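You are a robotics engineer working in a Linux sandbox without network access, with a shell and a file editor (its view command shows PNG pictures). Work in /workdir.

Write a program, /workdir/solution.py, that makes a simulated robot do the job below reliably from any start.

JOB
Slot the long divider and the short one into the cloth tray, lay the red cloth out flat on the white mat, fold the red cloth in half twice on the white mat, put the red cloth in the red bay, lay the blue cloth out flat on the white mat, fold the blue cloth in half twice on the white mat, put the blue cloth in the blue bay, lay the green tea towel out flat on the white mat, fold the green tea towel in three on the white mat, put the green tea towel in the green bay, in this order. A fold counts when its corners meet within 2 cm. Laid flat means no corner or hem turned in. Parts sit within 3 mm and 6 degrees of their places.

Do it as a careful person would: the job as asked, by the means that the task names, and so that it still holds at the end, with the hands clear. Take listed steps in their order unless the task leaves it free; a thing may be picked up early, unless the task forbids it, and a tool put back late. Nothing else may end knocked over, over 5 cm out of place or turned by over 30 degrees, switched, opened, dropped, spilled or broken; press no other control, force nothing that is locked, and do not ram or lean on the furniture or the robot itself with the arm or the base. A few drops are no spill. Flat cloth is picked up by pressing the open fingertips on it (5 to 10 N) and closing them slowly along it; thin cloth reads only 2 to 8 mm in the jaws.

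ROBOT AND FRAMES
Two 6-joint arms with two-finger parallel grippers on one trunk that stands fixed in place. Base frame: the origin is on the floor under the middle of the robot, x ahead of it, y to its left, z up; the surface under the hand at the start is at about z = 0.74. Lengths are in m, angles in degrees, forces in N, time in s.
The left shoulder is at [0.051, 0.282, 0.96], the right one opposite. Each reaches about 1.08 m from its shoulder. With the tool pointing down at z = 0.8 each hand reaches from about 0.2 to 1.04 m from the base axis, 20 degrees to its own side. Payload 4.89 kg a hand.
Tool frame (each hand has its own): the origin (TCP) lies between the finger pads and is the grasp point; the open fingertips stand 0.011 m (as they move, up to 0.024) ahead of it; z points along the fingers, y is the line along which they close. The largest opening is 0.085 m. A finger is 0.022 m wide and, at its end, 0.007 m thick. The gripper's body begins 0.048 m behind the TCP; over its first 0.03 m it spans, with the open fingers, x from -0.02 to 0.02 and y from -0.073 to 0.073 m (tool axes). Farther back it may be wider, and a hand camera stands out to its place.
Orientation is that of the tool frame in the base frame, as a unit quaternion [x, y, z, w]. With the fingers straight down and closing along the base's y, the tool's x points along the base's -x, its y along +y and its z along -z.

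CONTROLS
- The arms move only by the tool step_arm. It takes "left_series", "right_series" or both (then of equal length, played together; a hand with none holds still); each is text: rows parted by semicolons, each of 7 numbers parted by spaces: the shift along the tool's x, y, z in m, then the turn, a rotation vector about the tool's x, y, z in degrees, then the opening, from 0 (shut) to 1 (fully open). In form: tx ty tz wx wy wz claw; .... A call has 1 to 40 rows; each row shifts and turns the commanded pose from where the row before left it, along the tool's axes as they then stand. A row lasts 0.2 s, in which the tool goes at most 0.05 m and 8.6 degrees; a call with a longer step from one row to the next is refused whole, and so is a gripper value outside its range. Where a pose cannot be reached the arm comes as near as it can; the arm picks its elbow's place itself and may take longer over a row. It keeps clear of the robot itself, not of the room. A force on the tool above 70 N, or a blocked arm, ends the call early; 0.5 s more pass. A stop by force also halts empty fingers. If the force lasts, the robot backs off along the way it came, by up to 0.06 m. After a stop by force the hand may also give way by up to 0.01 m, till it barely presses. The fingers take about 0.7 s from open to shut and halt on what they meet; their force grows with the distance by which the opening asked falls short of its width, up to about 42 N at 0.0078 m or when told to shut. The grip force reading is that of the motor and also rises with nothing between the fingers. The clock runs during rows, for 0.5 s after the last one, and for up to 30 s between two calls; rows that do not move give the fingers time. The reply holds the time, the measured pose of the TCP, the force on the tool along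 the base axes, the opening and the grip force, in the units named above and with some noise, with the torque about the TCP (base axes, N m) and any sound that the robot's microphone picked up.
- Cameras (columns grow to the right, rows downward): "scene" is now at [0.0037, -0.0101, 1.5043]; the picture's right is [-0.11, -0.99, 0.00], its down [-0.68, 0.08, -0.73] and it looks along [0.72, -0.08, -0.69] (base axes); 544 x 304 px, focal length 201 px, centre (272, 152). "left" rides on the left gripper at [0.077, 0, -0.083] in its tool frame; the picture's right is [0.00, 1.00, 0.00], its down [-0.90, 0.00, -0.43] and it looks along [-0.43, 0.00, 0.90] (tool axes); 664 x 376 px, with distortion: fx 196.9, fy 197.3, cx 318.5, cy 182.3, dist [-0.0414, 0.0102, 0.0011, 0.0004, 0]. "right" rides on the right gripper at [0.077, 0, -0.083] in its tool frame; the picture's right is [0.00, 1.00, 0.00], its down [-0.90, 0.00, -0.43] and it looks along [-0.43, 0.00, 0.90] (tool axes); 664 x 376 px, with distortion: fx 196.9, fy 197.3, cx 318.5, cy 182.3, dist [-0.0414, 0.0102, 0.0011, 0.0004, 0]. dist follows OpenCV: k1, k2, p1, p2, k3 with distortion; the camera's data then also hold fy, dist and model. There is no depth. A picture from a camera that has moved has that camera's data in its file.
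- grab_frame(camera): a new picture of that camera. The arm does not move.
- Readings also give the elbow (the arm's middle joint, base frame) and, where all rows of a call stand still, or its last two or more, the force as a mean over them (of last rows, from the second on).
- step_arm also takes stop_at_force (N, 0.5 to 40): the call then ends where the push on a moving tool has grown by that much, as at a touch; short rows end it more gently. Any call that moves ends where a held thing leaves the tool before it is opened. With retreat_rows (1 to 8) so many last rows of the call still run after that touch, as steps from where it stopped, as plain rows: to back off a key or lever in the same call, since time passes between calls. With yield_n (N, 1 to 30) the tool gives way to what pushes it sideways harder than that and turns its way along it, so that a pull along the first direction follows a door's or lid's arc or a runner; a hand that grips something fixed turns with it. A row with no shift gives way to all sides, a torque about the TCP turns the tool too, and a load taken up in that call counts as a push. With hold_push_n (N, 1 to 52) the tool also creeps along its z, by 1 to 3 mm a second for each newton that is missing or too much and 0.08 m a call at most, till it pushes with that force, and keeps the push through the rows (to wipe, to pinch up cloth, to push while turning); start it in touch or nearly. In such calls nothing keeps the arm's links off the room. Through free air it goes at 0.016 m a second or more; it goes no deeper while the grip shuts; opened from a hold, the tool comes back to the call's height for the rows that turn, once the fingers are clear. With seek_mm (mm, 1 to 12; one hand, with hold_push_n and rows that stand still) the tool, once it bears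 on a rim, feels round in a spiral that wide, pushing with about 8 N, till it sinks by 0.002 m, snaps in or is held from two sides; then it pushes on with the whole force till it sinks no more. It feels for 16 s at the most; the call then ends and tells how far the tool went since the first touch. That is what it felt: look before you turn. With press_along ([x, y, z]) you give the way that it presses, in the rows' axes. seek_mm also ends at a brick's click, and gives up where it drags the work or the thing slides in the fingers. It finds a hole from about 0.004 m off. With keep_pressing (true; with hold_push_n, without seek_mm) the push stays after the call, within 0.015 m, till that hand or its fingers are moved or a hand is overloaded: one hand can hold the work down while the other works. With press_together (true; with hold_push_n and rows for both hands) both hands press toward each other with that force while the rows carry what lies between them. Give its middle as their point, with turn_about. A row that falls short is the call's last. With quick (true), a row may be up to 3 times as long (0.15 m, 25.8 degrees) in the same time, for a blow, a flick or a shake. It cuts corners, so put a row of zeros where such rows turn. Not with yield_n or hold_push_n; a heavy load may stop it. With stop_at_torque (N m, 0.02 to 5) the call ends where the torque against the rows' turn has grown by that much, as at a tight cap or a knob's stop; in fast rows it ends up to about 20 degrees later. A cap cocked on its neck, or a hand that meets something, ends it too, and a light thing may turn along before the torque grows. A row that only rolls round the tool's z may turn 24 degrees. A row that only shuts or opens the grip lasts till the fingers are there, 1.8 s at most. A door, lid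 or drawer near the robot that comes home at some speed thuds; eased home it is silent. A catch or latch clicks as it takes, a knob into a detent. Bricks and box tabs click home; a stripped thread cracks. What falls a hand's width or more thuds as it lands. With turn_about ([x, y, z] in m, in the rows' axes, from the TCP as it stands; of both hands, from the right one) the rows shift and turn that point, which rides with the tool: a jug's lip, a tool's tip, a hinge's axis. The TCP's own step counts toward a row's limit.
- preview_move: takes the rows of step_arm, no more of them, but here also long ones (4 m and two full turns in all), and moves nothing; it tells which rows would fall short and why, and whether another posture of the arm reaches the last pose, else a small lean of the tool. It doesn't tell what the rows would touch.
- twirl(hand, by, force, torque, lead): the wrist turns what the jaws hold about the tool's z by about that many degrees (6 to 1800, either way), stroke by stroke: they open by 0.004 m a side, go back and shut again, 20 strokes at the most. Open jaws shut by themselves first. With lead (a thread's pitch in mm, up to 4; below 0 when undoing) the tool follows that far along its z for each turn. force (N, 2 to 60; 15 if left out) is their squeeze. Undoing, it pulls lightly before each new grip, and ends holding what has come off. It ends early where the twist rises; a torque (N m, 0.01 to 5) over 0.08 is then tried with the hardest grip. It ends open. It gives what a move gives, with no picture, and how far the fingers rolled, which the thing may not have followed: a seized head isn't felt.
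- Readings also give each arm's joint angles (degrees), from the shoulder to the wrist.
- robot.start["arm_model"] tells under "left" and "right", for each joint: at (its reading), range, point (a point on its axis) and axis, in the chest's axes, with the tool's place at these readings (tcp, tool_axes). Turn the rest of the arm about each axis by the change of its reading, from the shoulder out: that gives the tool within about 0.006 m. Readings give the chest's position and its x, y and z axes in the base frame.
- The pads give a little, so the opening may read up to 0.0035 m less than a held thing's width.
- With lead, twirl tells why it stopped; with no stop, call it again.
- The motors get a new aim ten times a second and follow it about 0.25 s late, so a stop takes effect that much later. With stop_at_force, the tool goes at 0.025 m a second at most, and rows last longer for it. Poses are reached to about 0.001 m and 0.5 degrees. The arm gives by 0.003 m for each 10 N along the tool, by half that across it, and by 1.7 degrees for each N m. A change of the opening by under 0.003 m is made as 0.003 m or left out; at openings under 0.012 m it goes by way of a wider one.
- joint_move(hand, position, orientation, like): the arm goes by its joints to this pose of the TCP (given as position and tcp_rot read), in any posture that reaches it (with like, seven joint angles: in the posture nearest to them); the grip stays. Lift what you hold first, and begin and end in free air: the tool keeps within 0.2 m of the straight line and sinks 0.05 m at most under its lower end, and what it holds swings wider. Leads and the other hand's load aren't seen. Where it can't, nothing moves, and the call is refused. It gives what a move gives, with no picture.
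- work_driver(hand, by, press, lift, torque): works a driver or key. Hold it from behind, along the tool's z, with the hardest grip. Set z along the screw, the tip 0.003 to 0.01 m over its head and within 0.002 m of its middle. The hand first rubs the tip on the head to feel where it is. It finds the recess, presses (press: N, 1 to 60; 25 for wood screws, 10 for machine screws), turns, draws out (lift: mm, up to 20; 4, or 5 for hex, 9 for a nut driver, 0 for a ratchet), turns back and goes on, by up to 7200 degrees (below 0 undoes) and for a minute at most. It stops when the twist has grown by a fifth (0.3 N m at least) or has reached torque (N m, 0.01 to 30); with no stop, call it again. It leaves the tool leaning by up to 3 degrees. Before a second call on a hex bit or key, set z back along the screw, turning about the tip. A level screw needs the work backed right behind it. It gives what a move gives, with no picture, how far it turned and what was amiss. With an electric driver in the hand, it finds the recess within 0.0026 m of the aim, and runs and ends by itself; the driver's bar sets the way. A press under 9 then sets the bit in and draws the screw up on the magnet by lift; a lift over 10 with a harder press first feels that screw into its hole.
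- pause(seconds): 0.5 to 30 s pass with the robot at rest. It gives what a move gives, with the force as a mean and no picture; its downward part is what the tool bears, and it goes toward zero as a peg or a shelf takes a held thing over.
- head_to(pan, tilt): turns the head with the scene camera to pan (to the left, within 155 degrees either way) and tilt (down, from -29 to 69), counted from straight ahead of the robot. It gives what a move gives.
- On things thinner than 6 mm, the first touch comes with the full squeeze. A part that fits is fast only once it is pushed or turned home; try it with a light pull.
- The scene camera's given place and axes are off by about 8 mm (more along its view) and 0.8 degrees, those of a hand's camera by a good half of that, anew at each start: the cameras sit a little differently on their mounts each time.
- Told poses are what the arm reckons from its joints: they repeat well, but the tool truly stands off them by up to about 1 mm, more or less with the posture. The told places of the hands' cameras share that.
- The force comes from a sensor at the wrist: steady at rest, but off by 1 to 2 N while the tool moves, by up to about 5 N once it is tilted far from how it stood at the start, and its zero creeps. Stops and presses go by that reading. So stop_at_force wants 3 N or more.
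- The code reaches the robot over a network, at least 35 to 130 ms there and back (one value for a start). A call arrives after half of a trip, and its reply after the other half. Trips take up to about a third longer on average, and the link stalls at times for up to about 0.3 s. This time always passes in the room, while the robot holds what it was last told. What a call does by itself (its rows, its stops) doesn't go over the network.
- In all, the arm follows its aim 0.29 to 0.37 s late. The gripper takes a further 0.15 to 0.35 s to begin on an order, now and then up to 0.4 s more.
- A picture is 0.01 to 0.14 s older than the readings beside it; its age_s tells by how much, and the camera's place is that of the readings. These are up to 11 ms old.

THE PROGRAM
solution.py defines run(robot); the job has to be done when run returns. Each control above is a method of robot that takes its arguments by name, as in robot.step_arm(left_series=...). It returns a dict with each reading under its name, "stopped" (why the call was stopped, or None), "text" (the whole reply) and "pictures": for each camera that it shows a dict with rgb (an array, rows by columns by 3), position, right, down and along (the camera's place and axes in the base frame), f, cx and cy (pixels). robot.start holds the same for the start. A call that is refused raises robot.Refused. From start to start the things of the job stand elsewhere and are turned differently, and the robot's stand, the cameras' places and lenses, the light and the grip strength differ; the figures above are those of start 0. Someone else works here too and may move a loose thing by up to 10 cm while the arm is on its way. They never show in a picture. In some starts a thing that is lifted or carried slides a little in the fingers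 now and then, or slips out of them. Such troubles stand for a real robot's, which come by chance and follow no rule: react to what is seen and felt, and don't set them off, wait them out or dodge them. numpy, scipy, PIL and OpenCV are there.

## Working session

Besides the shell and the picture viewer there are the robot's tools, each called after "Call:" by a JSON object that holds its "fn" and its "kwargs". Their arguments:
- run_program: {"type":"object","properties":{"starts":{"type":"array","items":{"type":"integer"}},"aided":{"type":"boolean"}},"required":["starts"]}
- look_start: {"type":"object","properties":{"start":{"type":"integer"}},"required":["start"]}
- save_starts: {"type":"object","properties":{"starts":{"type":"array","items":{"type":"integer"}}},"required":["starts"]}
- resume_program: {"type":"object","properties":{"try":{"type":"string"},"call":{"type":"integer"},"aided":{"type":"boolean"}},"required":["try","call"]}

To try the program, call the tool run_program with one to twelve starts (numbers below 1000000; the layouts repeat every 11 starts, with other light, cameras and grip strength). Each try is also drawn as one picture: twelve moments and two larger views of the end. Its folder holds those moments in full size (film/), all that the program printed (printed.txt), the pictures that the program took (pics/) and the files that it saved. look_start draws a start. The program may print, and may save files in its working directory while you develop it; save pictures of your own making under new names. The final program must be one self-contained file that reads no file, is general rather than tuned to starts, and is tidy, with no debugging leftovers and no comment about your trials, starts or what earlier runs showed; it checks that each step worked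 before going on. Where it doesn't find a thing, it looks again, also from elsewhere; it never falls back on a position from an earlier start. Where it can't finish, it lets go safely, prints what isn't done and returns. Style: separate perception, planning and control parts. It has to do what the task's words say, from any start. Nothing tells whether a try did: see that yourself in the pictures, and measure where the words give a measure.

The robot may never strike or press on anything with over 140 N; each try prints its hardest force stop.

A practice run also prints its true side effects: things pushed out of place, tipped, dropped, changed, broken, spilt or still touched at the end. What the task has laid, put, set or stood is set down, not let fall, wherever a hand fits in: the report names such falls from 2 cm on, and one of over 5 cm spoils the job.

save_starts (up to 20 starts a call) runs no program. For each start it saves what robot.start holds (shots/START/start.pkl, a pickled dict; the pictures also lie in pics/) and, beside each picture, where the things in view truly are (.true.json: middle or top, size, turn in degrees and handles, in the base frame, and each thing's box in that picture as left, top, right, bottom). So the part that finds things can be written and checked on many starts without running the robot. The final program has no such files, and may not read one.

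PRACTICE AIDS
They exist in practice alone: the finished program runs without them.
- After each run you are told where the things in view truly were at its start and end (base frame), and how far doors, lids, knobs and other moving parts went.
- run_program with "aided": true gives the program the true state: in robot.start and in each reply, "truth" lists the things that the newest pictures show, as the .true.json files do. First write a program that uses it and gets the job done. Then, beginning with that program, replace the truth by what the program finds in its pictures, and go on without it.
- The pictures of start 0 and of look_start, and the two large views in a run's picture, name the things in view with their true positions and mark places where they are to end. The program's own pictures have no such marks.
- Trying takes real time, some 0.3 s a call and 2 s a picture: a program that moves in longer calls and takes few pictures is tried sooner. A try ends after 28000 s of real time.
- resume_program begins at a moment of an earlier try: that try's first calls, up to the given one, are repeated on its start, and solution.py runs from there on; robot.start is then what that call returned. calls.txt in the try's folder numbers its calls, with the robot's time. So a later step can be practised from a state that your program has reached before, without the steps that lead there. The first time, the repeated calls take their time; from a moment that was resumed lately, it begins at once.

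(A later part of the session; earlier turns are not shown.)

```bash
cd /workdir/dev; cat p2c_bench.py p3_plan.py p3b_cloth.py p3c_moves.py
```

```text
# --- Bench ---------------------------------------------------------------------------

TABLE_Z, MAT_THICKNESS, MAT_SIZE = 0.74, 0.002, (0.29, 0.38)
WALL_FROM_MAT = 0.56        # the side wall stands this far to the right of the mat's middle


@dataclass
class Bench:
    """Where the fixed things of the job lie."""
    mat: np.ndarray
    yaw: float
    mat_size: np.ndarray
    mat_z: float
    edge_x: float

    def local(self, xy):
        """Places as ahead of and to the left of the mat's middle."""
        return (np.asarray(xy, float)[..., :2] - self.mat) @ turn(UP, self.yaw)[:2, :2]

    def on_mat(self, xy, margin=0.0):
        return (abs(self.local(xy)) < self.mat_size / 2 + margin).all(axis=-1)

    def height_at(self, xy):
        return self.mat_z - (0.0 if self.on_mat(xy, 0.02) else MAT_THICKNESS)

    def corners(self):
        """The mat's corners, anticlockwise."""
        return self.mat + (self.mat_size / 2 * [[1, 1], [-1, 1], [-1, -1], [1, -1]]) @ turn(UP, self.yaw)[:2, :2].T


def whiteness(picture):
    """From 0 to 1, how far a pixel is the mat's white rather than the table's buff or anything dark."""
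    r, _, b = np.moveaxis(cv2.GaussianBlur(picture.rgb, (0, 0), 1.5), -1, 0)
    bright, coolness = np.clip((np.minimum(r, b) - 110) / 40, 0, 1), b / (r + 1)
    buff = np.percentile(coolness[bright > 0.5], 20)
    return np.clip((coolness / buff - 1.03) / 0.06, 0, 1) * bright


def find_mat(pictures):
    """The bench as far as pictures from high above tell it, or None if they show no mat."""
    grid, best = Grid((0.75, 0.0), 0.9, 0.005), (0.0, None, None)
    points = grid.points(TABLE_Z)
    weights = [(p.sample(unhidden(p), points) > 0.99) / np.linalg.norm(points - p.pose.p, axis=2) ** 4 for p in pictures]
    seen = (sum(weights) > 0).astype(np.float32)
    white = (sum(w * p.sample(whiteness(p), points) for w, p in zip(weights, pictures)) / (sum(weights) + 1e-9))
    cells = Grid((0.0025, 0.0025), 0.3025, grid.cell).points(0.0)

    def mean_over(shape):
        kernel = (shape / shape.sum()).astype(np.float32)
        return cv2.filter2D(white.astype(np.float32), -1, kernel) / np.maximum(cv2.filter2D(seen, -1, kernel), 0.6)

    for yaw in np.arange(-20, 21, 2.0):
        shape = Bench(np.zeros(2), yaw, np.array(MAT_SIZE), TABLE_Z, 0.0)
        inner = shape.on_mat(cells)
        score = mean_over(inner) - 0.8 * mean_over(shape.on_mat(cells, 0.03) & ~inner)
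        if score.max() > best[0]:
            best = (score.max(), grid.to_world(cv2.minMaxLoc(score)[3]), yaw)
    score, mat, yaw = best
    return Bench(mat, yaw, np.array(MAT_SIZE), TABLE_Z + MAT_THICKNESS, mat[0] - 0.168) if score > 0.4 else None


def peak_near(profile, index):
    """The place of a peak between the samples of a profile."""
    a, b, c = profile[index - 1:index + 2]
    return index + float(np.clip(0.5 * (a - c) / min(a - 2 * b + c, -1e-9), -1, 1))


def mat_edge_pixels(picture, bench, search):
    """(pixel, number of the side) for places where this picture shows the mat's edge, within search of where it is due."""
    found, corners = [], bench.corners()
    free = unhidden(picture)
    across = np.arange(-search - 0.008, search + 0.008, 0.0005)
    for k in range(4):
        a, b = corners[k], corners[(k + 1) % 4]
        along, out = unit(b - a), -left_of(unit(b - a))
        for run in np.arange(0.02, length(b - a) - 0.019, 0.015):
            xy = a + (run + np.linspace(-0.007, 0.007, 9))[:, None, None] * along + across[None, :, None] * out
            points = np.dstack([xy, np.full(xy.shape[:2], bench.mat_z)])
            if length(points[4, 0] - picture.pose.p) > 0.55:
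                continue
            strip = picture.sample(picture.rgb, points).mean(axis=0)
            seen = picture.sample(free, points).min(axis=0) > 0.99
            fall = -ndimage.gaussian_filter1d(np.log(strip[:, 2] + 1), 3.0, order=1)
            inner, outer = np.roll(strip, 13, axis=0), np.roll(strip, -13, axis=0)
            cooling = inner[:, 2] / (inner[:, 0] + 1) - outer[:, 2] / (outer[:, 0] + 1)
            fits = ((cooling > 0.04) & (cooling < 0.25) & (outer.min(axis=1) > 0.62 * inner.min(axis=1))
                    & (inner.min(axis=1) > 110) & np.roll(seen, 13) & np.roll(seen, -13))
            fits[:15] = fits[-15:] = False
            index = int(np.argmax(fall * fits))
            if fits[index] and fall[index] > 0.004 and fall[index] >= fall[index - 1:index + 2].max():
                place = a + run * along + np.interp(peak_near(fall, index), np.arange(len(across)), across) * out
                found.append((picture.project(at_height(place, bench.mat_z)), k))
    return found


def small_pose(numbers):
    return Pose(np.array(numbers[:3]), Rotation.from_rotvec(numbers[3:6], degrees=True).as_matrix())


def calibrate(views, bench):
    """Fits the mounts of the hands' cameras and the mat's place to pictures of its edges.

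    views holds a list of pictures for each hand. Returns the mounts, the bench and the mean misfit of the edges.
    """
    def unpack(x):
        mounts = {side: small_pose(x[6 * k:6 * k + 6]) for k, side in enumerate(SIDES)}
        return mounts, Bench(x[12:14], x[14], x[15:17], x[17], x[12] - 0.168)

    def misfits(x, sightings):
        mounts, bench = unpack(x)
        corners = bench.corners()
        outward = np.array([-left_of(unit(corners[(k + 1) % 4] - corners[k])) for k in range(4)])
        misses = []
        for side, told, rays, edge in sightings:
            pose = told @ mounts[side]
            rays = rays @ pose.R.T
            facing = ((pose.p[:2] - corners[edge]) * outward[edge]).sum(axis=1) > 0
            hits = pose.p + rays * ((bench.mat_z - 0.6 * MAT_THICKNESS * facing - pose.p[2]) / rays[:, 2])[:, None]
            misses.append(((hits[:, :2] - corners[edge]) * outward[edge]).sum(axis=1))
        return np.concatenate(misses)

    x = start = np.r_[np.zeros(12), bench.mat, bench.yaw, bench.mat_size, bench.mat_z]
    spread = np.r_[([0.006] * 3 + [0.6] * 3) * 2, 0.03, 0.03, 3, 0.003, 0.003, 0.0003]
    for search in (0.035, 0.008, 0.004):
        mounts, bench = unpack(x)
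        sightings = []
        for side, picture in ((side, picture) for side in views for picture in views[side]):
            picture.pose = picture.told @ mounts[side]
            found = mat_edge_pixels(picture, bench, search)
            if found:
                pixels, edge = (np.array(column) for column in zip(*found))
                sightings.append((side, picture.told, picture.rays(pixels) @ picture.pose.R, edge))
        if sum(len(sighting[3]) for sighting in sightings) < 120:
            return mounts, bench, np.inf
        x = optimize.least_squares(lambda x: np.r_[misfits(x, sightings) / (search / 6), (x - start) / spread], x,
                                   x_scale=spread, loss="soft_l1").x
    return *unpack(x), float(np.median(abs(misfits(x, sightings))))


# ======================================================================================
# Planning
# ======================================================================================

def swung(tilt):
    """The turn that swings fingers which point down by the level vector tilt (degrees)."""
    return Rotation.from_rotvec([tilt[1], -tilt[0], 0], degrees=True).as_matrix()


def tilted(yaw, tilt):
    return swung(tilt) @ tool_down(yaw)


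def yaw_and_tilt(R):
    tilt = unit(R[:2, 2]) * np.degrees(np.arccos(np.clip(-R[2, 2], -1, 1)))
    return bearing(-(swung(-tilt) @ R)[:, 0]), tilt


class Reach:
    """Finds poses and ways that the arms can take without meeting each other or the side wall."""

    def __init__(self, arms):
        self.arms = arms
        self.wall_y = -np.inf

    def outward(self, side, p):
        """The bearing of the arm's plane when its hand is over this place."""
        arm = self.arms[side]
        out = (np.asarray(p) - arm.base[:len(p)])[:2]
        return bearing(out) - np.degrees(np.arcsin(np.clip(arm.offset / length(out), -1, 1)))

    def wall_gap(self, posture):
        return float((posture.balls[5:, 1] - posture.radii[5:]).min() - self.wall_y)

    def fits(self, side, pose, slack=0.006):
        posture = self.arms[side].posture(pose)
        return (posture.slack >= slack and posture.wrist_bend >= 22 and abs(posture.wrist_roll) <= 169
                and self.wall_gap(posture) >= 0.004)

    def lean(self, side, pose, slack=0.012):
        """The pose leant by the least that lets the arm take it, or None."""
        yaw, tilt = yaw_and_tilt(pose.R)
        far = 72 * unit((pose.p - self.arms[side].base)[:2])
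        for _ in range(50):
            pose = Pose(pose.p, tilted(yaw, tilt))
            if self.fits(side, pose, slack):
                return pose
            posture = self.arms[side].posture(pose)
            tilt = tilt + 2.0 * (unit(far - tilt) if posture.slack < slack or posture.wrist_bend < 22 else np.array([0, -1]))
            if length(tilt) > 80:
                break
        return None

    def apart(self, poses):
        return gap_between(*(self.arms[s].posture(poses[s]) for s in SIDES))

    def blend(self, side, a, b, share):
        """A pose between two others that keeps the wrist inside its range of roll."""
        (yaw_a, tilt_a), (yaw_b, tilt_b) = yaw_and_tilt(a.R), yaw_and_tilt(b.R)
        out_a, out_b = self.outward(side, a.p), self.outward(side, b.p)
        yaw_a, yaw_b = out_a + wrap(yaw_a - out_a), out_b + wrap(yaw_b - out_b)
        return Pose(a.p + share * (b.p - a.p), tilted(yaw_a + share * (yaw_b - yaw_a), tilt_a + share * (tilt_b - tilt_a)))

    def way(self, start, goal, clearance=0.0):
        """Way points for the hands in goal from the poses in start, leant where they must be; None if there is no way."""
        count = 1
        for side in goal:
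            samples = [self.blend(side, start[side], goal[side], k / 4) for k in range(5)]
            swing = sum(a.angle_to(b) for a, b in zip(samples, samples[1:]))
            count = max(count, int(np.ceil(max(swing / 24, length(goal[side].p - start[side].p) / 0.09))))
        clearance = min(clearance, self.apart(start) - 0.004, self.apart({**start, **goal}) - 0.004)
        points = []
        for k in range(1, count):
            poses = {s: self.lean(s, self.blend(s, start[s], goal[s], k / count), 0.006) for s in goal}
            if None in poses.values() or self.apart({**start, **poses}) < clearance:
                return None
            points.append(poses)
        return points + [dict(goal)]

    def turns(self, start, goal, clearance):
        """A way for both hands together, else for one after the other."""
        points = self.way(start, goal, clearance)
        for first, second in itertools.permutations(goal, 2):
            if points is None:
                half = {**start, first: goal[first]}
                if self.apart(half) >= clearance:
                    parts = self.way(start, {first: goal[first]}, clearance), self.way(half, {second: goal[second]}, clearance)
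                    points = None if None in parts else parts[0] + parts[1]
        return points

    def drawn_back(self, poses, distance):
        """The poses lifted and drawn towards their own shoulders."""
        back = {}
        for side, pose in poses.items():
            home = self.arms[side].base[:2] * [1, 1.3] + [0.25, 0]
            xy = pose.p[:2] + min(distance, length(home - pose.p[:2]) - 0.15) * unit(home - pose.p[:2])
            back[side] = self.lean(side, Pose(at_height(xy, max(pose.p[2], 0.92)), pose.R)) or pose
        return back

    def route(self, start, goal, clearance=0.015):
        """A way from start to goal: straight if that is free, else by way of places nearer the shoulders."""
        points = self.turns(start, goal, clearance)
        for distance in (0.12, 0.25):
            if points is None:
                stops = [start, self.drawn_back(start, distance), self.drawn_back({**start, **goal}, distance), {**start, **goal}]
                parts = [self.turns(a, b, clearance) for a, b in zip(stops, stops[1:])]
                points = None if None in parts else sum(parts, [])
        return points

    def clear_above(self, side, pose, z):
        """Whether all of the arm but its fingertips stays above this height."""
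        posture = self.arms[side].posture(pose)
        return (posture.balls[5:-1, 2] - posture.radii[5:-1]).min() > z

    def viewpoint(self, side, target, bearings, other, distance=0.24, steepness=55):
        """A pose whose camera looks down on the target along the first of these bearings that can be had, or None."""
        for extra, flatter, yaw in itertools.product((0.0, 0.06, 0.14), (0, 10, 20), bearings):
            R = tool_down(yaw, max(0.0, 90 - steepness + flatter - 16))
            sight = tool_down(yaw, 90 - steepness + flatter)[:, 2]
            pose = Pose(target - (distance + extra) * sight - R @ CAMERA_PLACE, R)
            if (self.fits(side, pose, 0.012) and self.clear_above(side, pose, TABLE_Z + 0.1)
                    and pose.p[2] > TABLE_Z + 0.09 and self.apart({side: pose, other_side(side): other}) > 0.035):
                return pose
        return None

# --- Spreading -----------------------------------------------------------------------

LAYER = 0.001                           # the thickness of one layer of cloth
HEM_INSET, SIDE_INSET = 0.015, 0.015    # a corner is pinched this far from the hem that is lifted and from the other one


@dataclass
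class Cloth:
    name: str
    colour: str
    long: float
    short: float

    @property
    def diagonal(self):
        return float(np.hypot(self.long, self.short))


@dataclass
class Hold:
    """Two places by which to lift a cloth, so that it hangs by drop and can be drawn down towards outward."""
    kind: str
    places: tuple
    outward: np.ndarray
    drop: float
    promise: float = 1.0
    layers: int = 1
    claw: float = 0.45
    slide: float = 0.015
    press: float = 5.0

    @property
    def ridge(self):
        return self.outward if self.kind == "one" else left_of(self.outward)


def hem_holds(outline, cloth):
    """Holds by a corner and a place along one of its hems; a whole hem with both its corners promises most."""
    corners, holds = outline.corners(), []
    for corner, way in itertools.product(corners, (0, 1)):
        arm, hand = corner.arms[way], 2 * way - 1
        reach = np.linalg.norm(arm - corner.at, axis=1)
        other = min(corners, key=lambda c: length(c.at - arm[-1]))
        if length(other.at - arm[-1]) > 0.04 or other is corner:
            other = None
        span = length(other.at - corner.at) if other else reach[-1]
        hem, drop = min((cloth.long, cloth.short), (cloth.short, cloth.long), key=lambda size: abs(size[0] - span))
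        first = unit(arm[min(30, len(arm) - 1)] - corner.at)
        place = corner.at + SIDE_INSET * first + HEM_INSET * hand * left_of(first)
        if other and min(corner.likeness, other.likeness) > 0.25 and -0.03 < span - hem < 0.015 and way == 1:
            last = unit(arm[-min(30, len(arm))] - other.at)
            places = (place, other.at + SIDE_INSET * last - HEM_INSET * left_of(last))
            sides = [length(c.arms[k][-1] - c.at) for c, k in ((corner, 0), (other, 1))]
            promise = 1.2 + 2 * corner.likeness * other.likeness * np.interp(hem - span, [0.008, 0.03], [1, 0.5])
            holds.append(Hold("hem", places, -left_of(unit(other.at - corner.at)), drop - HEM_INSET, promise + min(sides)))
        far = min(reach[-1] - 0.012, max(0.72 * reach[-1], 0.14), 0.75 * cloth.long)
        if far > 0.105 and reach[-1] < cloth.long + 0.025:
            k = int(np.argmin(abs(reach - far)))
            normal = hand * left_of(unit(arm[min(k + 10, len(arm) - 1)] - arm[max(k - 10, 0)]))
            places = (place, arm[k] + HEM_INSET * normal)
            promise = corner.likeness * np.interp(far, [0.10, 0.15], [0.6, 1.0])
            holds.append(Hold("part", places, -hand * left_of(unit(places[1] - place)), cloth.long - HEM_INSET, promise))
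    return holds


def inside_end(outline, end):
    """A place to pinch just inside a pointed end of the outline."""
    cells = outline.grid.to_world(np.argwhere(outline.mask)[:, ::-1])
    return end + 0.026 * unit(cells[np.linalg.norm(cells - end, axis=1) < 0.04].mean(axis=0) - end)


def tip_holds(outline, cloth):
    """Holds by a pointed end, which is likely a corner, and a place on the outline some way along."""
    holds, count = [], len(outline.points)
    for end, hand in itertools.product(outline.ends(), (1, -1)):
        first = int(np.argmin(np.linalg.norm(outline.points - end, axis=1)))
        arm = outline.points[(first + hand * np.arange(300)) % count]
        reach = np.linalg.norm(arm - end, axis=1)
        for far in (0.14, 0.17):
            k = int(np.argmax(reach > far))
            if 15 < k < len(arm) - 15:
                along = unit(arm[k + 12] - arm[k - 12])
                places = (inside_end(outline, end), arm[k] + HEM_INSET * hand * left_of(along))
                promise = 0.45 * np.interp(far / (0.001 * k), [0.8, 0.98], [0.4, 1]) * max(0.0, along @ unit(arm[k] - end))
                holds.append(Hold("part", places, -hand * left_of(unit(places[1] - places[0])), cloth.long - HEM_INSET, promise))
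    return holds


def single_holds(outline, cloth, promise):
    """Holds with one hand by a corner or an end; the cloth then hangs out to its opposite corner."""
    holds = []
    for corner in outline.corners():
        holds.append(Hold("one", (corner.at + 0.026 * corner.inward,), -corner.inward, cloth.diagonal - 0.03,
                          promise * (0.4 + 0.6 * corner.likeness)))
    for end in outline.ends():
        place = inside_end(outline, end)
        holds.append(Hold("one", (place,), unit(end - place), cloth.diagonal - 0.03, 0.5 * promise))
    return holds


def nearest_leg(points, place):
    """The index of the point that comes next for something at this place on the way through the points."""
    misses = [length(place - a) + length(b - place) - length(b - a) for a, b in zip(points, points[1:])]
    return int(np.argmin(misses)) + 1 if misses and min(misses) < 0.01 else 0


@dataclass
class Step:
    """Where the hands that hold a cloth are: their middle, the fingertips' height, how far they have turned and swung."""
    middle: np.ndarray
    z: float
    spin: float = 0.0
    tilt: tuple = (0.0, 0.0)


@dataclass
class Course:
    """The steps up to where a cloth hangs and the steps down from there."""
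    cost: float
    rise: list
    fall: list


@dataclass
class Move:
    """A hold with the poses in which the hands pinch it and the course along which they take it."""
    hold: Hold
    rig: "Rig"
    course: Course
    cost: float


class Rig:
    """The hands that hold a cloth, moved as one."""

    def __init__(self, reach, spots):
        self.reach, self.spots = reach, spots
        self.middle = np.mean([pose.p[:2] for pose in spots.values()], axis=0)

    def attitude(self, side, step):
        return swung(step.tilt) @ turn(UP, step.spin) @ self.spots[side].R

    def poses(self, step):
        """The hands' poses, leant where they must be, or None if the arms cannot take them."""
        poses = {}
        for side, spot in self.spots.items():
            xy = step.middle + turn(UP, step.spin)[:2, :2] @ (spot.p[:2] - self.middle)
            pose = Pose(at_height(xy, step.z), self.attitude(side, step))
            for _ in range(2):
                pose = pose and self.reach.lean(side, Pose(at_height(xy, step.z + touch_height(pose.R)), pose.R), 0.008)
            if pose is None:
                return None
            poses[side] = pose
        return poses if len(poses) == 1 or self.reach.apart(poses) > 0.018 else None

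    def path(self, steps):
        """The poses for a list of steps, or None if one cannot be taken or a wrist would overturn."""
        path, last = [], None
        for step in steps:
            poses = self.poses(step)
            if poses is None:
                return None
            rolls = np.array([self.reach.arms[s].posture(p).wrist_roll for s, p in poses.items()])
            if last is not None and abs(rolls - last).max() > 120:
                return None
            path.append(poses)
            last = rolls
        return path


def carried(start, goal, z, spin):
    """Steps at one height from one place to another while turning."""
    count = max(2, int(abs(spin) / 20) + 1, int(length(goal - start) / 0.08) + 1)
    return [Step(start + (goal - start) * k / count, z, spin * k / count) for k in range(1, count + 1)]


class ClothPlanner:
    """Chooses how the hands pinch a hold and along which course they take it."""

    def __init__(self, reach, bench):
        self.reach, self.bench = reach, bench

    def pinch_poses(self, side, place, hold):
        """(cost, pose, posture) for pinching up the ridge of a hold at one of its places, the best first."""
        found, z = [], self.bench.height_at(place) + LAYER * (hold.layers - 1)
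        skews = (0,) if hold.kind in ("crease", "stack") else (0, 12, -12, 24, -24)
        for skew, flip, pitch in itertools.product(skews, (0, 180), (0, 10, -10, 20, -20, 30, -30, 40, -40)):
            R = tool_down(bearing(hold.ridge) + skew + flip, pitch)
            pose = Pose(at_height(place, z + touch_height(R, hold.claw)), R)
            if self.reach.fits(side, pose) and self.reach.fits(side, pose.backed(0.05)):
                posture = self.reach.arms[side].posture(pose)
                found.append(((skew / 25) ** 2 + (pitch / 35) ** 2 + (posture.wrist_roll / 400) ** 2, pose, posture))
        return sorted(found, key=lambda option: option[0])

    def pinch_choices(self, hold, sides):
        """(cost, poses, wrist rolls) for the given hands at the places of a hold, the best first."""
        places = dict(zip(sides, hold.places))
        options = [self.pinch_poses(side, place, hold)[:36] for side, place in places.items()]
        choices = []
        for both in itertools.product(*options):
            if len(both) == 1 or gap_between(both[0][2], both[1][2]) > 0.025:
                choices.append((sum(o[0] for o in both), dict(zip(places, (o[1] for o in both))),
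                                np.array([o[2].wrist_roll for o in both])))
        return sorted(choices, key=lambda choice: choice[0])

    def fit(self, hold, courses, tries=3, leeway=50.0):
        """The cheapest Move along one of these courses, or None; leaning a hand by leeway at the end costs 1."""
        best = None
        for sides in itertools.permutations(SIDES, len(hold.places)):
            choices = self.pinch_choices(hold, sides)
            for course in sorted(courses, key=lambda course: course.cost):
                last = course.fall[-1]
                for pinch_cost, spots, _ in [c for c in choices if abs(c[2] + last.spin).max() < 175][:tries]:
                    if best and course.cost + pinch_cost >= best.cost:
                        break
                    rig = Rig(self.reach, spots)
                    path = rig.path(course.fall[::-1]) and rig.path(course.rise + course.fall)
                    if path:
                        leaning = max(p.angle_to(Pose(p.p, rig.attitude(s, last))) for s, p in path[-1].items())
                        total = course.cost + pinch_cost + (leaning / leeway) ** 2
                        if best is None or total < best.cost:
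                            best = Move(hold, rig, course, total)
        return best

    def halving(self, hold, centre):
        """Courses that lift a cloth by a crease through its middle and drape it so that it lies round this centre."""
        z, middle, hang = self.bench.mat_z, np.mean(hold.places, axis=0), hold.drop
        for sign, roll in itertools.product((1, -1), (50, 35)):
            ahead = sign * hold.outward
            end = centre + ahead * hang / 2
            start = end - ahead * (hang + 0.05)
            rise = [Step(middle, z + hang + 0.025)] + carried(middle, start, z + hang + 0.025, 0.0)
            fall = [Step(start + ahead * run, z + height, 0.0, -ahead * roll * share) for run, height, share in
                    ((0.015, hang - 0.003, 0.3), (0.095, hang - 0.04, 0.6), (hang + 0.05, 0.008, 1.0))]
            yield Course((50 - roll) / 15, rise, fall)

    def pleating(self, hold):
        """Courses that lift a crease a third of the way along a cloth and lay it on the far hem, which stays down."""
        z, middle, ahead, free = self.bench.mat_z, np.mean(hold.places, axis=0), hold.outward, hold.drop
        for roll in (50, 35):
            steps = [Step(middle + ahead * (2 * free * run + 0.024 * np.sin(np.radians(roll * share))),
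                          z + free * height, 0.0, -ahead * roll * share)
                     for run, height, share in ((0.04, 0.2, 0), (0.2, 0.6, 0), (0.42, 0.86, 0.2), (0.6, 0.82, 0.4),
                                                (0.8, 0.54, 0.7), (0.94, 0.26, 0.9), (1.0, 0.08, 1))]
            yield Course((50 - roll) / 15, steps[:-1], steps[-1:])

    def stowing(self, hold, bay, draws):
        """Courses that hang a folded cloth over the rim of a bay and draw it in along one of these bearings."""
        z, middle, hang = bay.p[2], hold.places[0], hold.drop
        top = z + PLATE_HEIGHT + hang + 0.03
        for draw in draws:
            spin, ahead = wrap(bearing(bay.R[:, 0]) + draw - bearing(hold.outward)), heading(bearing(bay.R[:, 0]) + draw)[:2]
            end = bay.p[:2] + ahead * (hang / 2 - 0.008)
            start = end - ahead * (hang + 0.05)
            over = middle - hold.outward * min(hang / 2, 0.06)
            for spin in (spin, spin - np.sign(spin) * 360):
                rise = [Step(middle + (over - middle) * k ** 2, z + (top - z) * k) for k in (0.15, 0.5, 1.0)]
                fall = [Step(start + ahead * run, z + height, spin) for run, height in
                        ((0.0, hang + 0.02), (0.07, hang - 0.004), (hang + 0.027, 0.066), (hang + 0.05, 0.011))]
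                yield Course((spin / 200) ** 2, rise + carried(over, start, top, spin), fall)

    def sliding(self, place, along, steps):
        """(side, poses) for a hand that presses its open fingertips down at a place and goes through the steps, or None."""
        z, options = self.bench.mat_z + touch_height(tool_down(), 1.0), []
        for side, flip in itertools.product(SIDES, (90, -90)):
            poses = [Pose(at_height(step.middle, z), tool_down(along + flip + step.spin)) for step in [Step(place, z)] + steps]
            rolls = np.array([self.reach.arms[side].posture(pose).wrist_roll for pose in poses])
            if all(self.reach.fits(side, pose) for pose in poses) and abs(np.diff(rolls)).max() < 120:
                options.append((abs(rolls).max() / 600 + length(place - self.reach.arms[side].base[:2]), side, poses))
        return min(options, key=lambda option: option[0])[1:] if options else None
```

```bash
cd /workdir/dev; cat p4_ctl.py p4b_mover.py p5_cloth.py old_p3b.py
```

```text
# ======================================================================================
# Control
# ======================================================================================

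ROW_SHIFT, ROW_TURN, ROW_TIME, MAX_ROWS = 0.048, 8.4, 0.2, 40
ARM_STIFFNESS = 3300.0      # N for each m that the tool is pressed down


class Hands:
    """The two arms: turns poses into rows, plays them and keeps the newest readings."""

    def __init__(self, robot):
        self.robot = robot
        self.state = dict(robot.start)
        self.claw = {s: min(1.0, self.opening(s) / MAX_OPENING) for s in SIDES}
        self.mount = {s: None for s in SIDES}

    def pose(self, side):
        return Pose(np.array(self.state[side + "_position"], float),
                    Rotation.from_quat(self.state[side + "_tcp_rot"]).as_matrix())

    def poses(self):
        return {side: self.pose(side) for side in SIDES}

    def opening(self, side):
        return float(self.state[side + "_opening"])

    def force(self, side):
        return np.array(self.state[side + "_force"], float)

    def torque(self, side):
        return np.array(self.state[side + "_ft_torque"], float)

    def call(self, control, **arguments):
        try:
            reply = getattr(self.robot, control)(**arguments)
        except self.robot.Refused as refusal:
            raise Setback(f"the robot refused a move: {refusal}") from None
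        self.state.update(reply)
        return reply

    def look(self, camera):
        return Picture(self.call("grab_frame", camera=camera)["pictures"][camera], self.mount.get(camera))

    def wait(self, seconds):
        self.call("pause", seconds=seconds)

    def play(self, tracks, **options):
        """Plays, for each hand, a list of (pose, claw) with one entry a row; returns why it stopped, or None."""
        rows = {}
        for side, track in tracks.items():
            here, rows[side] = self.pose(side), []
            for pose, claw in track:
                step = here.inverse() @ pose
                spin = Rotation.from_matrix(step.R).as_rotvec(degrees=True)
                rows[side].append(" ".join(f"{v:.5f}" for v in (*step.p, *spin, np.clip(claw, 0, 1))))
                here = pose
        count = len(next(iter(rows.values())))
        for first in range(0, count, MAX_ROWS):
            series = {side + "_series": "; ".join(r[first:first + MAX_ROWS]) for side, r in rows.items()}
            reply = self.call("step_arm", **series, **options)
            for side, track in tracks.items():
                self.claw[side] = track[min(first + MAX_ROWS, count) - 1][1]
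            if reply["stopped"]:
                return reply["stopped"]
        return None

    def move(self, *legs, **options):
        """Moves through legs; each is a dict of a pose and a claw ("left", "left_claw", ...), "speed" or "rows"."""
        sides = [s for s in SIDES if any(s in leg or s + "_claw" in leg for leg in legs)]
        here = {s: (self.pose(s), self.claw[s]) for s in sides}
        tracks = {s: [] for s in sides}
        stride = 2.9 if options.get("quick") else 1.0
        for leg in legs:
            goal = {s: (leg.get(s, here[s][0]), leg.get(s + "_claw", here[s][1])) for s in sides}
            shift = min(ROW_SHIFT * stride, leg.get("speed", 1.0) * ROW_TIME)
            count = max(leg.get("rows", 1), *(int(np.ceil(max(
                length(goal[s][0].p - here[s][0].p) / shift,
                here[s][0].angle_to(goal[s][0]) / (ROW_TURN * stride)))) for s in sides))
            for s in sides:
                (a, claw_a), (b, claw_b) = here[s], goal[s]
                tracks[s] += [(a.towards(b, k / count), claw_a + (claw_b - claw_a) * k / count)
                              for k in range(1, count + 1)]
            here = goal
        return self.play(tracks, **options)

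    def nudge(self, steps, **options):
        """Plays, for each hand, rows of (shift in the base frame, claw), counted from the commanded pose."""
        tracks = {}
        for side, rows in steps.items():
            shifts = np.cumsum([shift for shift, _ in rows], axis=0)
            tracks[side] = [(self.pose(side).shifted(shift), claw) for shift, (_, claw) in zip(shifts, rows)]
        return self.play(tracks, **options)


class Mover:
    """Planned motion of the hands through free air."""

    def __init__(self, hands, reach):
        self.hands, self.reach = hands, reach

    def legs(self, goal, start=None, **extra):
        points = self.reach.route(start or self.hands.poses(), goal)
        if points is None:
            raise Setback("there is no free way for the hands")
        return [dict(point, **extra) for point in points]

    def go(self, goal, settle=False, **extra):
        stopped = self.hands.move(*self.legs(goal, **extra), *[dict(rows=2)] * settle)
        if stopped:
            raise Setback(f"a move was cut short: {stopped}")

    def rest_pose(self, side):
        y = 0.36 if side == "left" else max(-0.36, self.reach.wall_y + 0.22)
        return Pose(np.array([0.48, y, 1.02]), tool_down(0))

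    def rest(self, *sides):
        self.go({side: self.rest_pose(side) for side in sides})

    def look_at(self, side, target, bearings, **how):
        """A list with a picture of the target from this hand, or an empty one if it has no place to look from."""
        pose = self.reach.viewpoint(side, target, bearings, self.hands.pose(other_side(side)), **how)
        if pose is None:
            return []
        self.go({side: pose}, settle=True, **{side + "_claw": 1.0})
        return [self.hands.look(side)]

    def touch(self, spots, claw, slack=0.0):
        """Brings the fingertips down on their spots, whose height may be off by slack; returns how hard each hand then presses."""
        hands, still = self.hands, np.zeros(3)
        above = {s: self.reach.lean(s, pose.backed(0.05).raised(0.04), 0.004) or pose.backed(0.05) for s, pose in spots.items()}
        if len(spots) == 1:
            self.rest(other_side(*spots))
        hands.move(*self.legs(above, **{s + "_claw": claw for s in spots}), {s: p.backed(0.05) for s, p in spots.items()},
                   dict({s: p.raised(0.012 + slack) for s, p in spots.items()}, speed=0.12), dict(rows=4))
        zero = {s: hands.force(s)[2] for s in spots}
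        sink = {s: spots[s].p - hands.pose(s).p + (slack + 0.0001) * UP for s in spots}
        for _ in range(5 + int(2000 * slack)):
            hands.nudge({s: [(0.7 * sink[s], claw), (0.3 * sink[s], claw)] + [(still, claw)] * 3 for s in spots})
            push = {s: hands.force(s)[2] - zero[s] for s in spots}
            sink = {s: -0.001 * UP * (push[s] < 1.0) for s in spots}
            if min(push.values()) >= 1.0:
                break
        return push


def mat_views(hands, mover, bench):
    """Pictures of the mat from several sides and heights, for each hand."""
    reach, views = mover.reach, {side: [] for side in SIDES}
    mover.rest("left")
    for side in SIDES[::-1]:
        base = reach.arms[side].base[:2]
        out = unit(bench.mat - base)
        radius = min(length(bench.mat - base) - 0.02, 0.82)
        for yaw, height, tilt, back, aside in ((-115, 0.30, 0, 0, 0), (-45, 0.13, 0, 0, -0.12), (-20, 0.15, 0, 0, 0.12),
                                               (20, 0.26, 28, 0.1, 0), (115, 0.2, 0, 0, 0)):
            place = at_height(base + (radius - back) * out + [0, aside], bench.mat_z + height)
            pose = reach.lean(side, Pose(place, tilted(reach.outward(side, place) + yaw, tilt * out)))
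            if pose:
                mover.go({side: pose}, settle=True, **{side + "_claw": 1.0})
                views[side].append(hands.look(side))
        mover.rest(side)
    return views


def survey(hands, mover):
    """Finds the mat from high above, then calibrates the hands' cameras on it; returns the Bench."""
    for aside in (None, 0.0, -0.12, 0.12):
        if aside is not None:
            mover.go({side: Pose(np.array([0.55, aside + y, 1.1]), tool_down(0)) for side, y in zip(SIDES, (0.15, -0.2))})
        bench = find_mat([hands.look(side) for side in SIDES])
        if bench is None:
            continue
        mover.reach.wall_y = bench.mat[1] - WALL_FROM_MAT
        mounts, bench, misfit = calibrate(mat_views(hands, mover, bench), bench)
        if misfit < 0.001:
            hands.mount = mounts
            mover.reach.wall_y = bench.mat[1] - WALL_FROM_MAT
            return bench
    raise Setback("the white mat was not found")


class ClothHandler:
    """Looks at cloths, pinches them up and lays them out."""

    def __init__(self, hands, mover, bench):
        self.hands, self.mover, self.bench = hands, mover, bench
        self.reach = mover.reach
        self.planner = ClothPlanner(self.reach, bench)
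        self.chance = np.random.default_rng(0)
        self.pictures = []

    def view(self, cloth, at, height=0.29):
        """The cloth's outline as both hands see it from over this place."""
        goal = {}
        for side, aside in zip(SIDES, (0.135, -0.135)):
            for pull in (0.0, 0.06, 0.12, 0.2):
                place = at + [0, aside] + pull * unit(self.reach.arms[side].base[:2] - at)
                goal[side] = self.reach.lean(side, Pose(at_height(place, self.bench.mat_z + height), tool_down(0)))
                if goal[side] and length(yaw_and_tilt(goal[side].R)[1]) < 25:
                    break
        self.mover.go({s: pose or self.mover.rest_pose(s) for s, pose in goal.items()}, settle=True,
                      left_claw=1, right_claw=1)
        self.pictures = [self.hands.look(side) for side in SIDES]
        return find_outline(self.pictures, cloth.colour, at, self.bench.mat_z + 0.003,
                            lambda points: self.bench.local(points)[..., 1] < -0.215)

    def pinch(self, spots, press, claw, slide=np.zeros(3)):
        """Presses the fingertips on the cloth and closes them along it while the hand slides; True if each hand holds cloth.

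        The press is eased before the last squeeze, which could otherwise drive the cloth into the mat.
        """
        push, rows = self.mover.touch(spots, claw), {}
        claws = np.linspace(claw, 0.1, max(3, int(claw / 0.08)))
        for s, pose in spots.items():
            sway = 0.0013 * unit(pose.R[:, 0] * [1, 1, 0])
            rises = np.diff(finger_reach(claws)) * abs(pose.R[2, 2])
            closing = [(rise * UP + slide / len(rises), c) for rise, c in zip(rises, claws[1:])] + [(0 * UP, 0.1)] * 2
            rows[s] = [((push[s] - press) / ARM_STIFFNESS * UP, claw), (0 * UP, claw)]
            rows[s] += [(shift + sway * (-1) ** k, c) for k, (shift, c) in enumerate(closing)]
            rows[s] += [((press - 0.5) / ARM_STIFFNESS * UP - sway * (len(closing) % 2), 0.0), (0 * UP, 0.0)]
        self.hands.nudge(rows)
        return self.holding(spots)

    def holding(self, sides):
        return all(self.hands.opening(side) > 0.0006 for side in sides)

    def let_go(self, sides):
        away = {s: self.hands.pose(s).backed(0.06) for s in sides}
        self.hands.move({s + "_claw": 0.6 for s in sides}, dict(rows=1), away)

    def follow(self, path, speed):
        """Takes the hands along a path; goes on with one hand if the other loses its hold. False if both have."""
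        hands = self.hands
        for _ in range(3):
            stopped = hands.move(*[dict(poses, speed=speed) for poses in path])
            if not any(self.holding([side]) for side in path[0]):
                return False
            if not stopped:
                break
            side = next(iter(path[0]))
            path = path[nearest_leg([poses[side].p for poses in path], hands.pose(side).p):]
        return True

    def lift_and_lay(self, move, cloth, press=6.0):
        hands, rig, hold = self.hands, Rig(self.reach, move.spots), move.hold
        slide = at_height(-hold.outward * hold.slide, 0.0)
        if not self.pinch(move.spots, press, hold.claw, slide) or not self.follow(rig.path(move.rise), 0.18):
            return self.let_go(move.spots)
        self.note("lifted")
        if hold.kind == "ends" and rig.span < cloth.diagonal - 0.05 and self.holding(move.spots):
            rig.span = cloth.diagonal - 0.05
            taut = hands.move(dict(rig.poses(*move.rise[-1]), speed=0.02), stop_at_force=3)
            rig.span = length(hands.pose("left").p - hands.pose("right").p) - (0.004 if taut else 0.0)
        self.follow(rig.path(move.fall), 0.15)
        self.note("laid")
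        self.release(move)

    def release(self, move):
        self.let_go(move.spots)

    def note(self, tag):
        pass

    def choose(self, outline, cloth, tried):
        """The most promising Move for a cloth that lies like this."""
        off_mat = not self.bench.on_mat(outline.centre)
        holds = hem_holds(outline, cloth) + single_holds(outline, cloth, 0.6 if off_mat else 0.2)
        holds += [] if off_mat else tip_holds(outline, cloth)
        others = [colour_map(self.pictures, c, outline.grid, self.bench.mat_z)[0] > 1
                  for c in ("red", "green", "blue") if c != cloth.colour]
        room = ndimage.distance_transform_edt(~np.any(others, axis=0)) * outline.grid.cell
        for hold in holds:
            px = np.clip(outline.grid.to_pixels(np.array(hold.places)).astype(int), 0, outline.grid.count - 1)
            hold.promise *= np.interp(room[px[:, 1], px[:, 0]].min(), [0.03, 0.06], [0.05, 1.0])
            hold.promise *= 0.75 ** tried[-3:].count(hold.kind) * self.chance.uniform(0.9, 1.1)
        best, worth = None, 0.0
        for hold in sorted(holds, key=lambda h: -h.promise):
            if hold.promise <= worth:
                break
            move = self.planner.plan(hold, outline.centre, cloth)
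            if move and hold.promise * np.exp(-0.2 * move.cost) > worth:
                best, worth = move, hold.promise * np.exp(-0.2 * move.cost)
        if best is None:
            raise Setback(f"no hold on the {cloth.name} is within reach")
        return best


# --- Spreading -----------------------------------------------------------------------

LAYER = 0.001                           # the thickness of one layer of cloth
HEM_INSET, SIDE_INSET = 0.015, 0.015    # a corner is pinched this far from the hem that is lifted and from the other one


@dataclass
class Cloth:
    name: str
    colour: str
    long: float
    short: float

    @property
    def diagonal(self):
        return float(np.hypot(self.long, self.short))


@dataclass
class Hold:
    """Two places by which to lift a cloth, so that it hangs by drop and can be drawn down towards outward."""
    kind: str
    places: tuple
    outward: np.ndarray
    drop: float
    promise: float = 1.0
    layers: int = 1
    claw: float = 0.4
    slide: float = 0.0

    @property
    def ridge(self):
        return self.outward if self.kind == "one" else left_of(self.outward)


def hem_holds(outline, cloth):
    """Holds by a corner and a place along one of its hems; a whole hem with both its corners promises most."""
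    corners, holds = outline.corners(), []
    for corner, way in itertools.product(corners, (0, 1)):
        arm, hand = corner.arms[way], 2 * way - 1
        reach = np.linalg.norm(arm - corner.at, axis=1)
        other = min(corners, key=lambda c: length(c.at - arm[-1]))
        if length(other.at - arm[-1]) > 0.04 or other is corner:
            other = None
        span = length(other.at - corner.at) if other else reach[-1]
        hem, drop = min((cloth.long, cloth.short), (cloth.short, cloth.long), key=lambda size: abs(size[0] - span))
        first = unit(arm[min(30, len(arm) - 1)] - corner.at)
        place = corner.at + SIDE_INSET * first + HEM_INSET * hand * left_of(first)
        if other and min(corner.likeness, other.likeness) > 0.25 and -0.03 < span - hem < 0.015 and way == 1:
            last = unit(arm[-min(30, len(arm))] - other.at)
            places = (place, other.at + SIDE_INSET * last - HEM_INSET * left_of(last))
            sides = [length(c.arms[k][-1] - c.at) for c, k in ((corner, 0), (other, 1))]
            promise = 1.2 + 2 * corner.likeness * other.likeness * np.interp(hem - span, [0.008, 0.03], [1, 0.5])
            holds.append(Hold("hem", places, -left_of(unit(other.at - corner.at)), drop - HEM_INSET, promise + min(sides)))
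        far = min(reach[-1] - 0.012, max(0.72 * reach[-1], 0.14), 0.75 * cloth.long)
        if far > 0.105 and reach[-1] < cloth.long + 0.025:
            k = int(np.argmin(abs(reach - far)))
            normal = hand * left_of(unit(arm[min(k + 10, len(arm) - 1)] - arm[max(k - 10, 0)]))
            places = (place, arm[k] + HEM_INSET * normal)
            promise = corner.likeness * np.interp(far, [0.10, 0.15], [0.6, 1.0])
            holds.append(Hold("part", places, -hand * left_of(unit(places[1] - place)), cloth.long - HEM_INSET, promise))
    return holds


def inside_end(outline, end):
    """A place to pinch just inside a pointed end of the outline."""
    cells = outline.grid.to_world(np.argwhere(outline.mask)[:, ::-1])
    return end + 0.026 * unit(cells[np.linalg.norm(cells - end, axis=1) < 0.04].mean(axis=0) - end)


def tip_holds(outline, cloth):
    """Holds by a pointed end, which is likely a corner, and a place on the outline some way along."""
    holds, count = [], len(outline.points)
    for end, hand in itertools.product(outline.ends(), (1, -1)):
        first = int(np.argmin(np.linalg.norm(outline.points - end, axis=1)))
        arm = outline.points[(first + hand * np.arange(300)) % count]
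        reach = np.linalg.norm(arm - end, axis=1)
        for far in (0.14, 0.17):
            k = int(np.argmax(reach > far))
            if 15 < k < len(arm) - 15:
                along = unit(arm[k + 12] - arm[k - 12])
                places = (inside_end(outline, end), arm[k] + HEM_INSET * hand * left_of(along))
                promise = 0.45 * np.interp(far / (0.001 * k), [0.8, 0.98], [0.4, 1]) * max(0.0, along @ unit(arm[k] - end))
                holds.append(Hold("part", places, -hand * left_of(unit(places[1] - places[0])), cloth.long - HEM_INSET, promise))
    return holds


def single_holds(outline, cloth, promise):
    """Holds with one hand by a corner or an end; the cloth then hangs out to its opposite corner."""
    holds = []
    for corner in outline.corners():
        holds.append(Hold("one", (corner.at + 0.026 * corner.inward,), -corner.inward, cloth.diagonal - 0.03,
                          promise * (0.4 + 0.6 * corner.likeness)))
    for end in outline.ends():
        place = inside_end(outline, end)
        holds.append(Hold("one", (place,), unit(end - place), cloth.diagonal - 0.03, 0.5 * promise))
    return holds


def nearest_leg(points, place):
    """The index of the point that comes next for something at this place on the way through the points."""
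    misses = [length(place - a) + length(b - place) - length(b - a) for a, b in zip(points, points[1:])]
    return int(np.argmin(misses)) + 1 if misses and min(misses) < 0.01 else 0


class Rig:
    """The hands that hold a cloth, moved as one: by their middle, the fingertips' height and how far they have turned."""

    def __init__(self, reach, spots):
        self.reach, self.spots = reach, spots
        self.middle = np.mean([pose.p[:2] for pose in spots.values()], axis=0)
        self.span = 2 * length(next(iter(spots.values())).p[:2] - self.middle)

    def poses(self, middle, z, spin):
        """The hands' poses, or None if the arms cannot take them."""
        poses = {}
        for side, spot in self.spots.items():
            xy = middle + (turn(UP, spin)[:2, :2] @ unit(spot.p[:2] - self.middle)) * self.span / 2
            pose = Pose(at_height(xy, z), turn(UP, spin) @ spot.R)
            for _ in range(2):
                pose = pose and self.reach.lean(side, Pose(at_height(xy, z + touch_height(pose.R)), pose.R), 0.008)
            if pose is None:
                return None
            poses[side] = pose
        return poses if len(poses) == 1 or self.reach.apart(poses) > 0.018 else None

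    def path(self, steps):
        """The poses for a list of (middle, z, spin), or None if one cannot be taken or a wrist would overturn."""
        path, last = [], None
        for step in steps:
            poses = self.poses(*step)
            if poses is None:
                return None
            rolls = np.array([self.reach.arms[s].posture(p).wrist_roll for s, p in poses.items()])
            if last is not None and abs(rolls - last).max() > 120:
                return None
            path.append(poses)
            last = rolls
        return path


@dataclass
class Move:
    """A planned lift and lay: the pinch poses, the steps up to where the cloth hangs and the steps down from there."""
    hold: Hold
    spots: dict
    rise: list
    fall: list
    cost: float


class ClothPlanner:
    """Chooses how the hands pinch a hold and along which way they lay the cloth down on the mat."""

    def __init__(self, reach, bench):
        self.reach, self.bench = reach, bench

    def pinch_poses(self, side, place, hold):
        """(cost, pose, posture) for pinching up the ridge of a hold at one of its places, the best first."""
        found, z = [], self.bench.height_at(place) + LAYER * (hold.layers - 1)
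        skews = (0,) if hold.kind in ("crease", "edge") else (0, 12, -12, 24, -24)
        for skew, flip in itertools.product(skews, (0, 180)):
            for pitch in (0, 10, -10, 20, -20, 30, -30, 40, -40):
                R = tool_down(bearing(hold.ridge) + skew + flip, pitch)
                pose = Pose(at_height(place, z + touch_height(R, hold.claw)), R)
                if self.reach.fits(side, pose) and self.reach.fits(side, pose.backed(0.05)):
                    posture = self.reach.arms[side].posture(pose)
                    found.append(((skew / 25) ** 2 + (pitch / 35) ** 2 + (posture.wrist_roll / 400) ** 2, pose, posture))
        return sorted(found, key=lambda option: option[0])

    def pinch_choices(self, hold, sides):
        """(cost, poses, wrist rolls) for the given hands at the places of a hold, the best first."""
        places = dict(zip(sides, hold.places))
        options = [self.pinch_poses(side, place, hold)[:36] for side, place in places.items()]
        choices = []
        for both in itertools.product(*options):
            if len(both) == 1 or gap_between(both[0][2], both[1][2]) > 0.025:
                choices.append((sum(o[0] for o in both), dict(zip(places, (o[1] for o in both))),
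                                np.array([o[2].wrist_roll for o in both])))
        return sorted(choices, key=lambda choice: choice[0])

    def lays(self, hold):
        """(cost, bearing of the draw, middle of the laid cloth) for the ways to lay a hold down."""
        bench = self.bench
        width = length(hold.places[-1] - hold.places[0]) + 2 * SIDE_INSET
        if hold.kind == "one":
            draws = {90: 0, -90: 0, 60: 0.3, -60: 0.3, 120: 0.3, -120: 0.3, 0: 0.8}
        elif hold.kind in ("crease", "edge"):
            draws = {0: 0, 180: 0.1, 90: 0, -90: 0}
        elif hold.kind == "hem":
            draws = {0: 0, 180: 0.5, 90: 0.6, -90: 0.6, 30: 2, -30: 2, 150: 2, -150: 2, 60: 2.2, -60: 2.2}
        else:
            draws = {0: 0, 180: 0.2, 90: 0.3, -90: 0.3, 30: 0.3, -30: 0.3, 150: 0.4, -150: 0.4, 60: 0.4, -60: 0.4}
        for draw, cost in draws.items():
            sideways = abs(np.sin(np.radians(draw)))
            extent = sideways * (hold.drop + HEM_INSET) + np.sqrt(1 - sideways ** 2) * max(width, 0.2)
            room = max(0.0, (bench.mat_size[1] - extent) / 2 - 0.008)
            best = np.clip(-0.02 - bench.mat[1], -room, room)
            for shift, extra in ((best, 0), (np.clip(best + 0.04, -room, room + 0.04), 0.3), (max(best - 0.04, -room), 0.3)):
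                yield cost + extra, bench.yaw + draw, bench.mat + shift * heading(bench.yaw + 90)[:2]

    def steps(self, hold, rig, body, draw, centre):
        """The steps of the rig: up over the cloth's body and round, then down while drawing the cloth over the mat."""
        z, hang = self.bench.mat_z, hold.drop - 0.01
        spin, ahead = wrap(draw - bearing(hold.outward)), heading(draw)[:2]
        end = centre + ahead * (hold.drop / 2 - 0.022)
        start = end - ahead * (hang + (0.085 if hold.kind != "one" else 0.0))
        top = z + hang + 0.03
        over = np.array([np.clip(body[0], self.bench.edge_x + 0.08, self.bench.mat[0]), body[1]])
        over = (over + rig.middle) / 2 if over[0] < rig.middle[0] else over
        hanging = np.array([np.clip(start[0], self.bench.edge_x + 0.07, self.bench.mat[0]), start[1]])
        rise = [(rig.middle + (over - rig.middle) * k ** 2, z + (top - z) * k, 0.0) for k in (0.15, 0.4, 0.7, 1.0)]
        count = max(2, int(abs(spin) / 20) + 1, int(length(hanging - over) / 0.08) + 1)
        rise += [(over + (hanging - over) * k / count, top, spin * k / count) for k in range(1, count + 1)]
        off_edge = start[0] < self.bench.edge_x - 0.02
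        knee = start + ahead * (0.11 if hold.kind != "one" else 0.03)
        fall = [(start, top, spin), (start, z + hang + (-0.03 if off_edge else 0.012), spin)]
        fall += [(knee + (end - knee) * k, z + (hang - 0.028) * (1 - k) + 0.009 * k, spin) for k in np.linspace(0, 1, 4)]
        return rise, fall

    def strain(self, points):
        """How hard it will be to put a hand on each of two points."""
        return min(max(length(p - self.reach.arms[s].base[:2]) for s, p in zip(sides, points)) for sides in (SIDES, SIDES[::-1]))

    def plan(self, hold, body, cloth):
        """The cheapest Move for this hold, or None."""
        best = None
        for sides in itertools.permutations(SIDES, len(hold.places)):
            choices = self.pinch_choices(hold, sides)
            for lay_cost, draw, centre in sorted(self.lays(hold), key=lambda lay: lay[0]):
                spin = wrap(draw - bearing(hold.outward))
                cost = lay_cost + (spin / 130) ** 2
                if hold.kind == "part":
                    aside = turn(UP, spin)[:2, :2] @ unit(hold.places[0] - hold.places[1]) * 0.07
                    cost += 12 * max(0.0, self.strain([centre + aside + k * heading(draw)[:2] for k in (-0.11, 0.11)]) - 0.92)
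                usable = [c for c in choices if abs(c[2] + spin).max() < 165][:2]
                for pinch_cost, spots, _ in usable if abs(spin) < 150 or len(sides) == 1 else ():
                    if best and cost + pinch_cost >= best.cost:
                        break
                    rig = Rig(self.reach, spots)
                    rise, fall = self.steps(hold, rig, body, draw, centre)
                    path = rig.path(fall[::-1]) and rig.path(rise + fall)
                    rig.span = cloth.diagonal - 0.05 if hold.kind == "ends" else rig.span
                    if path and (hold.kind != "ends" or rig.path(rise[-1:] + fall)):
                        leaning = sum(yaw_and_tilt(pose.R)[1] @ heading(draw)[:2] for pose in path[-1].values())
                        total = cost + pinch_cost + (min(leaning, 0) / 50) ** 2
                        if best is None or total < best.cost:
                            best = Move(hold, spots, rise, fall, total)
                        break
        return best
```

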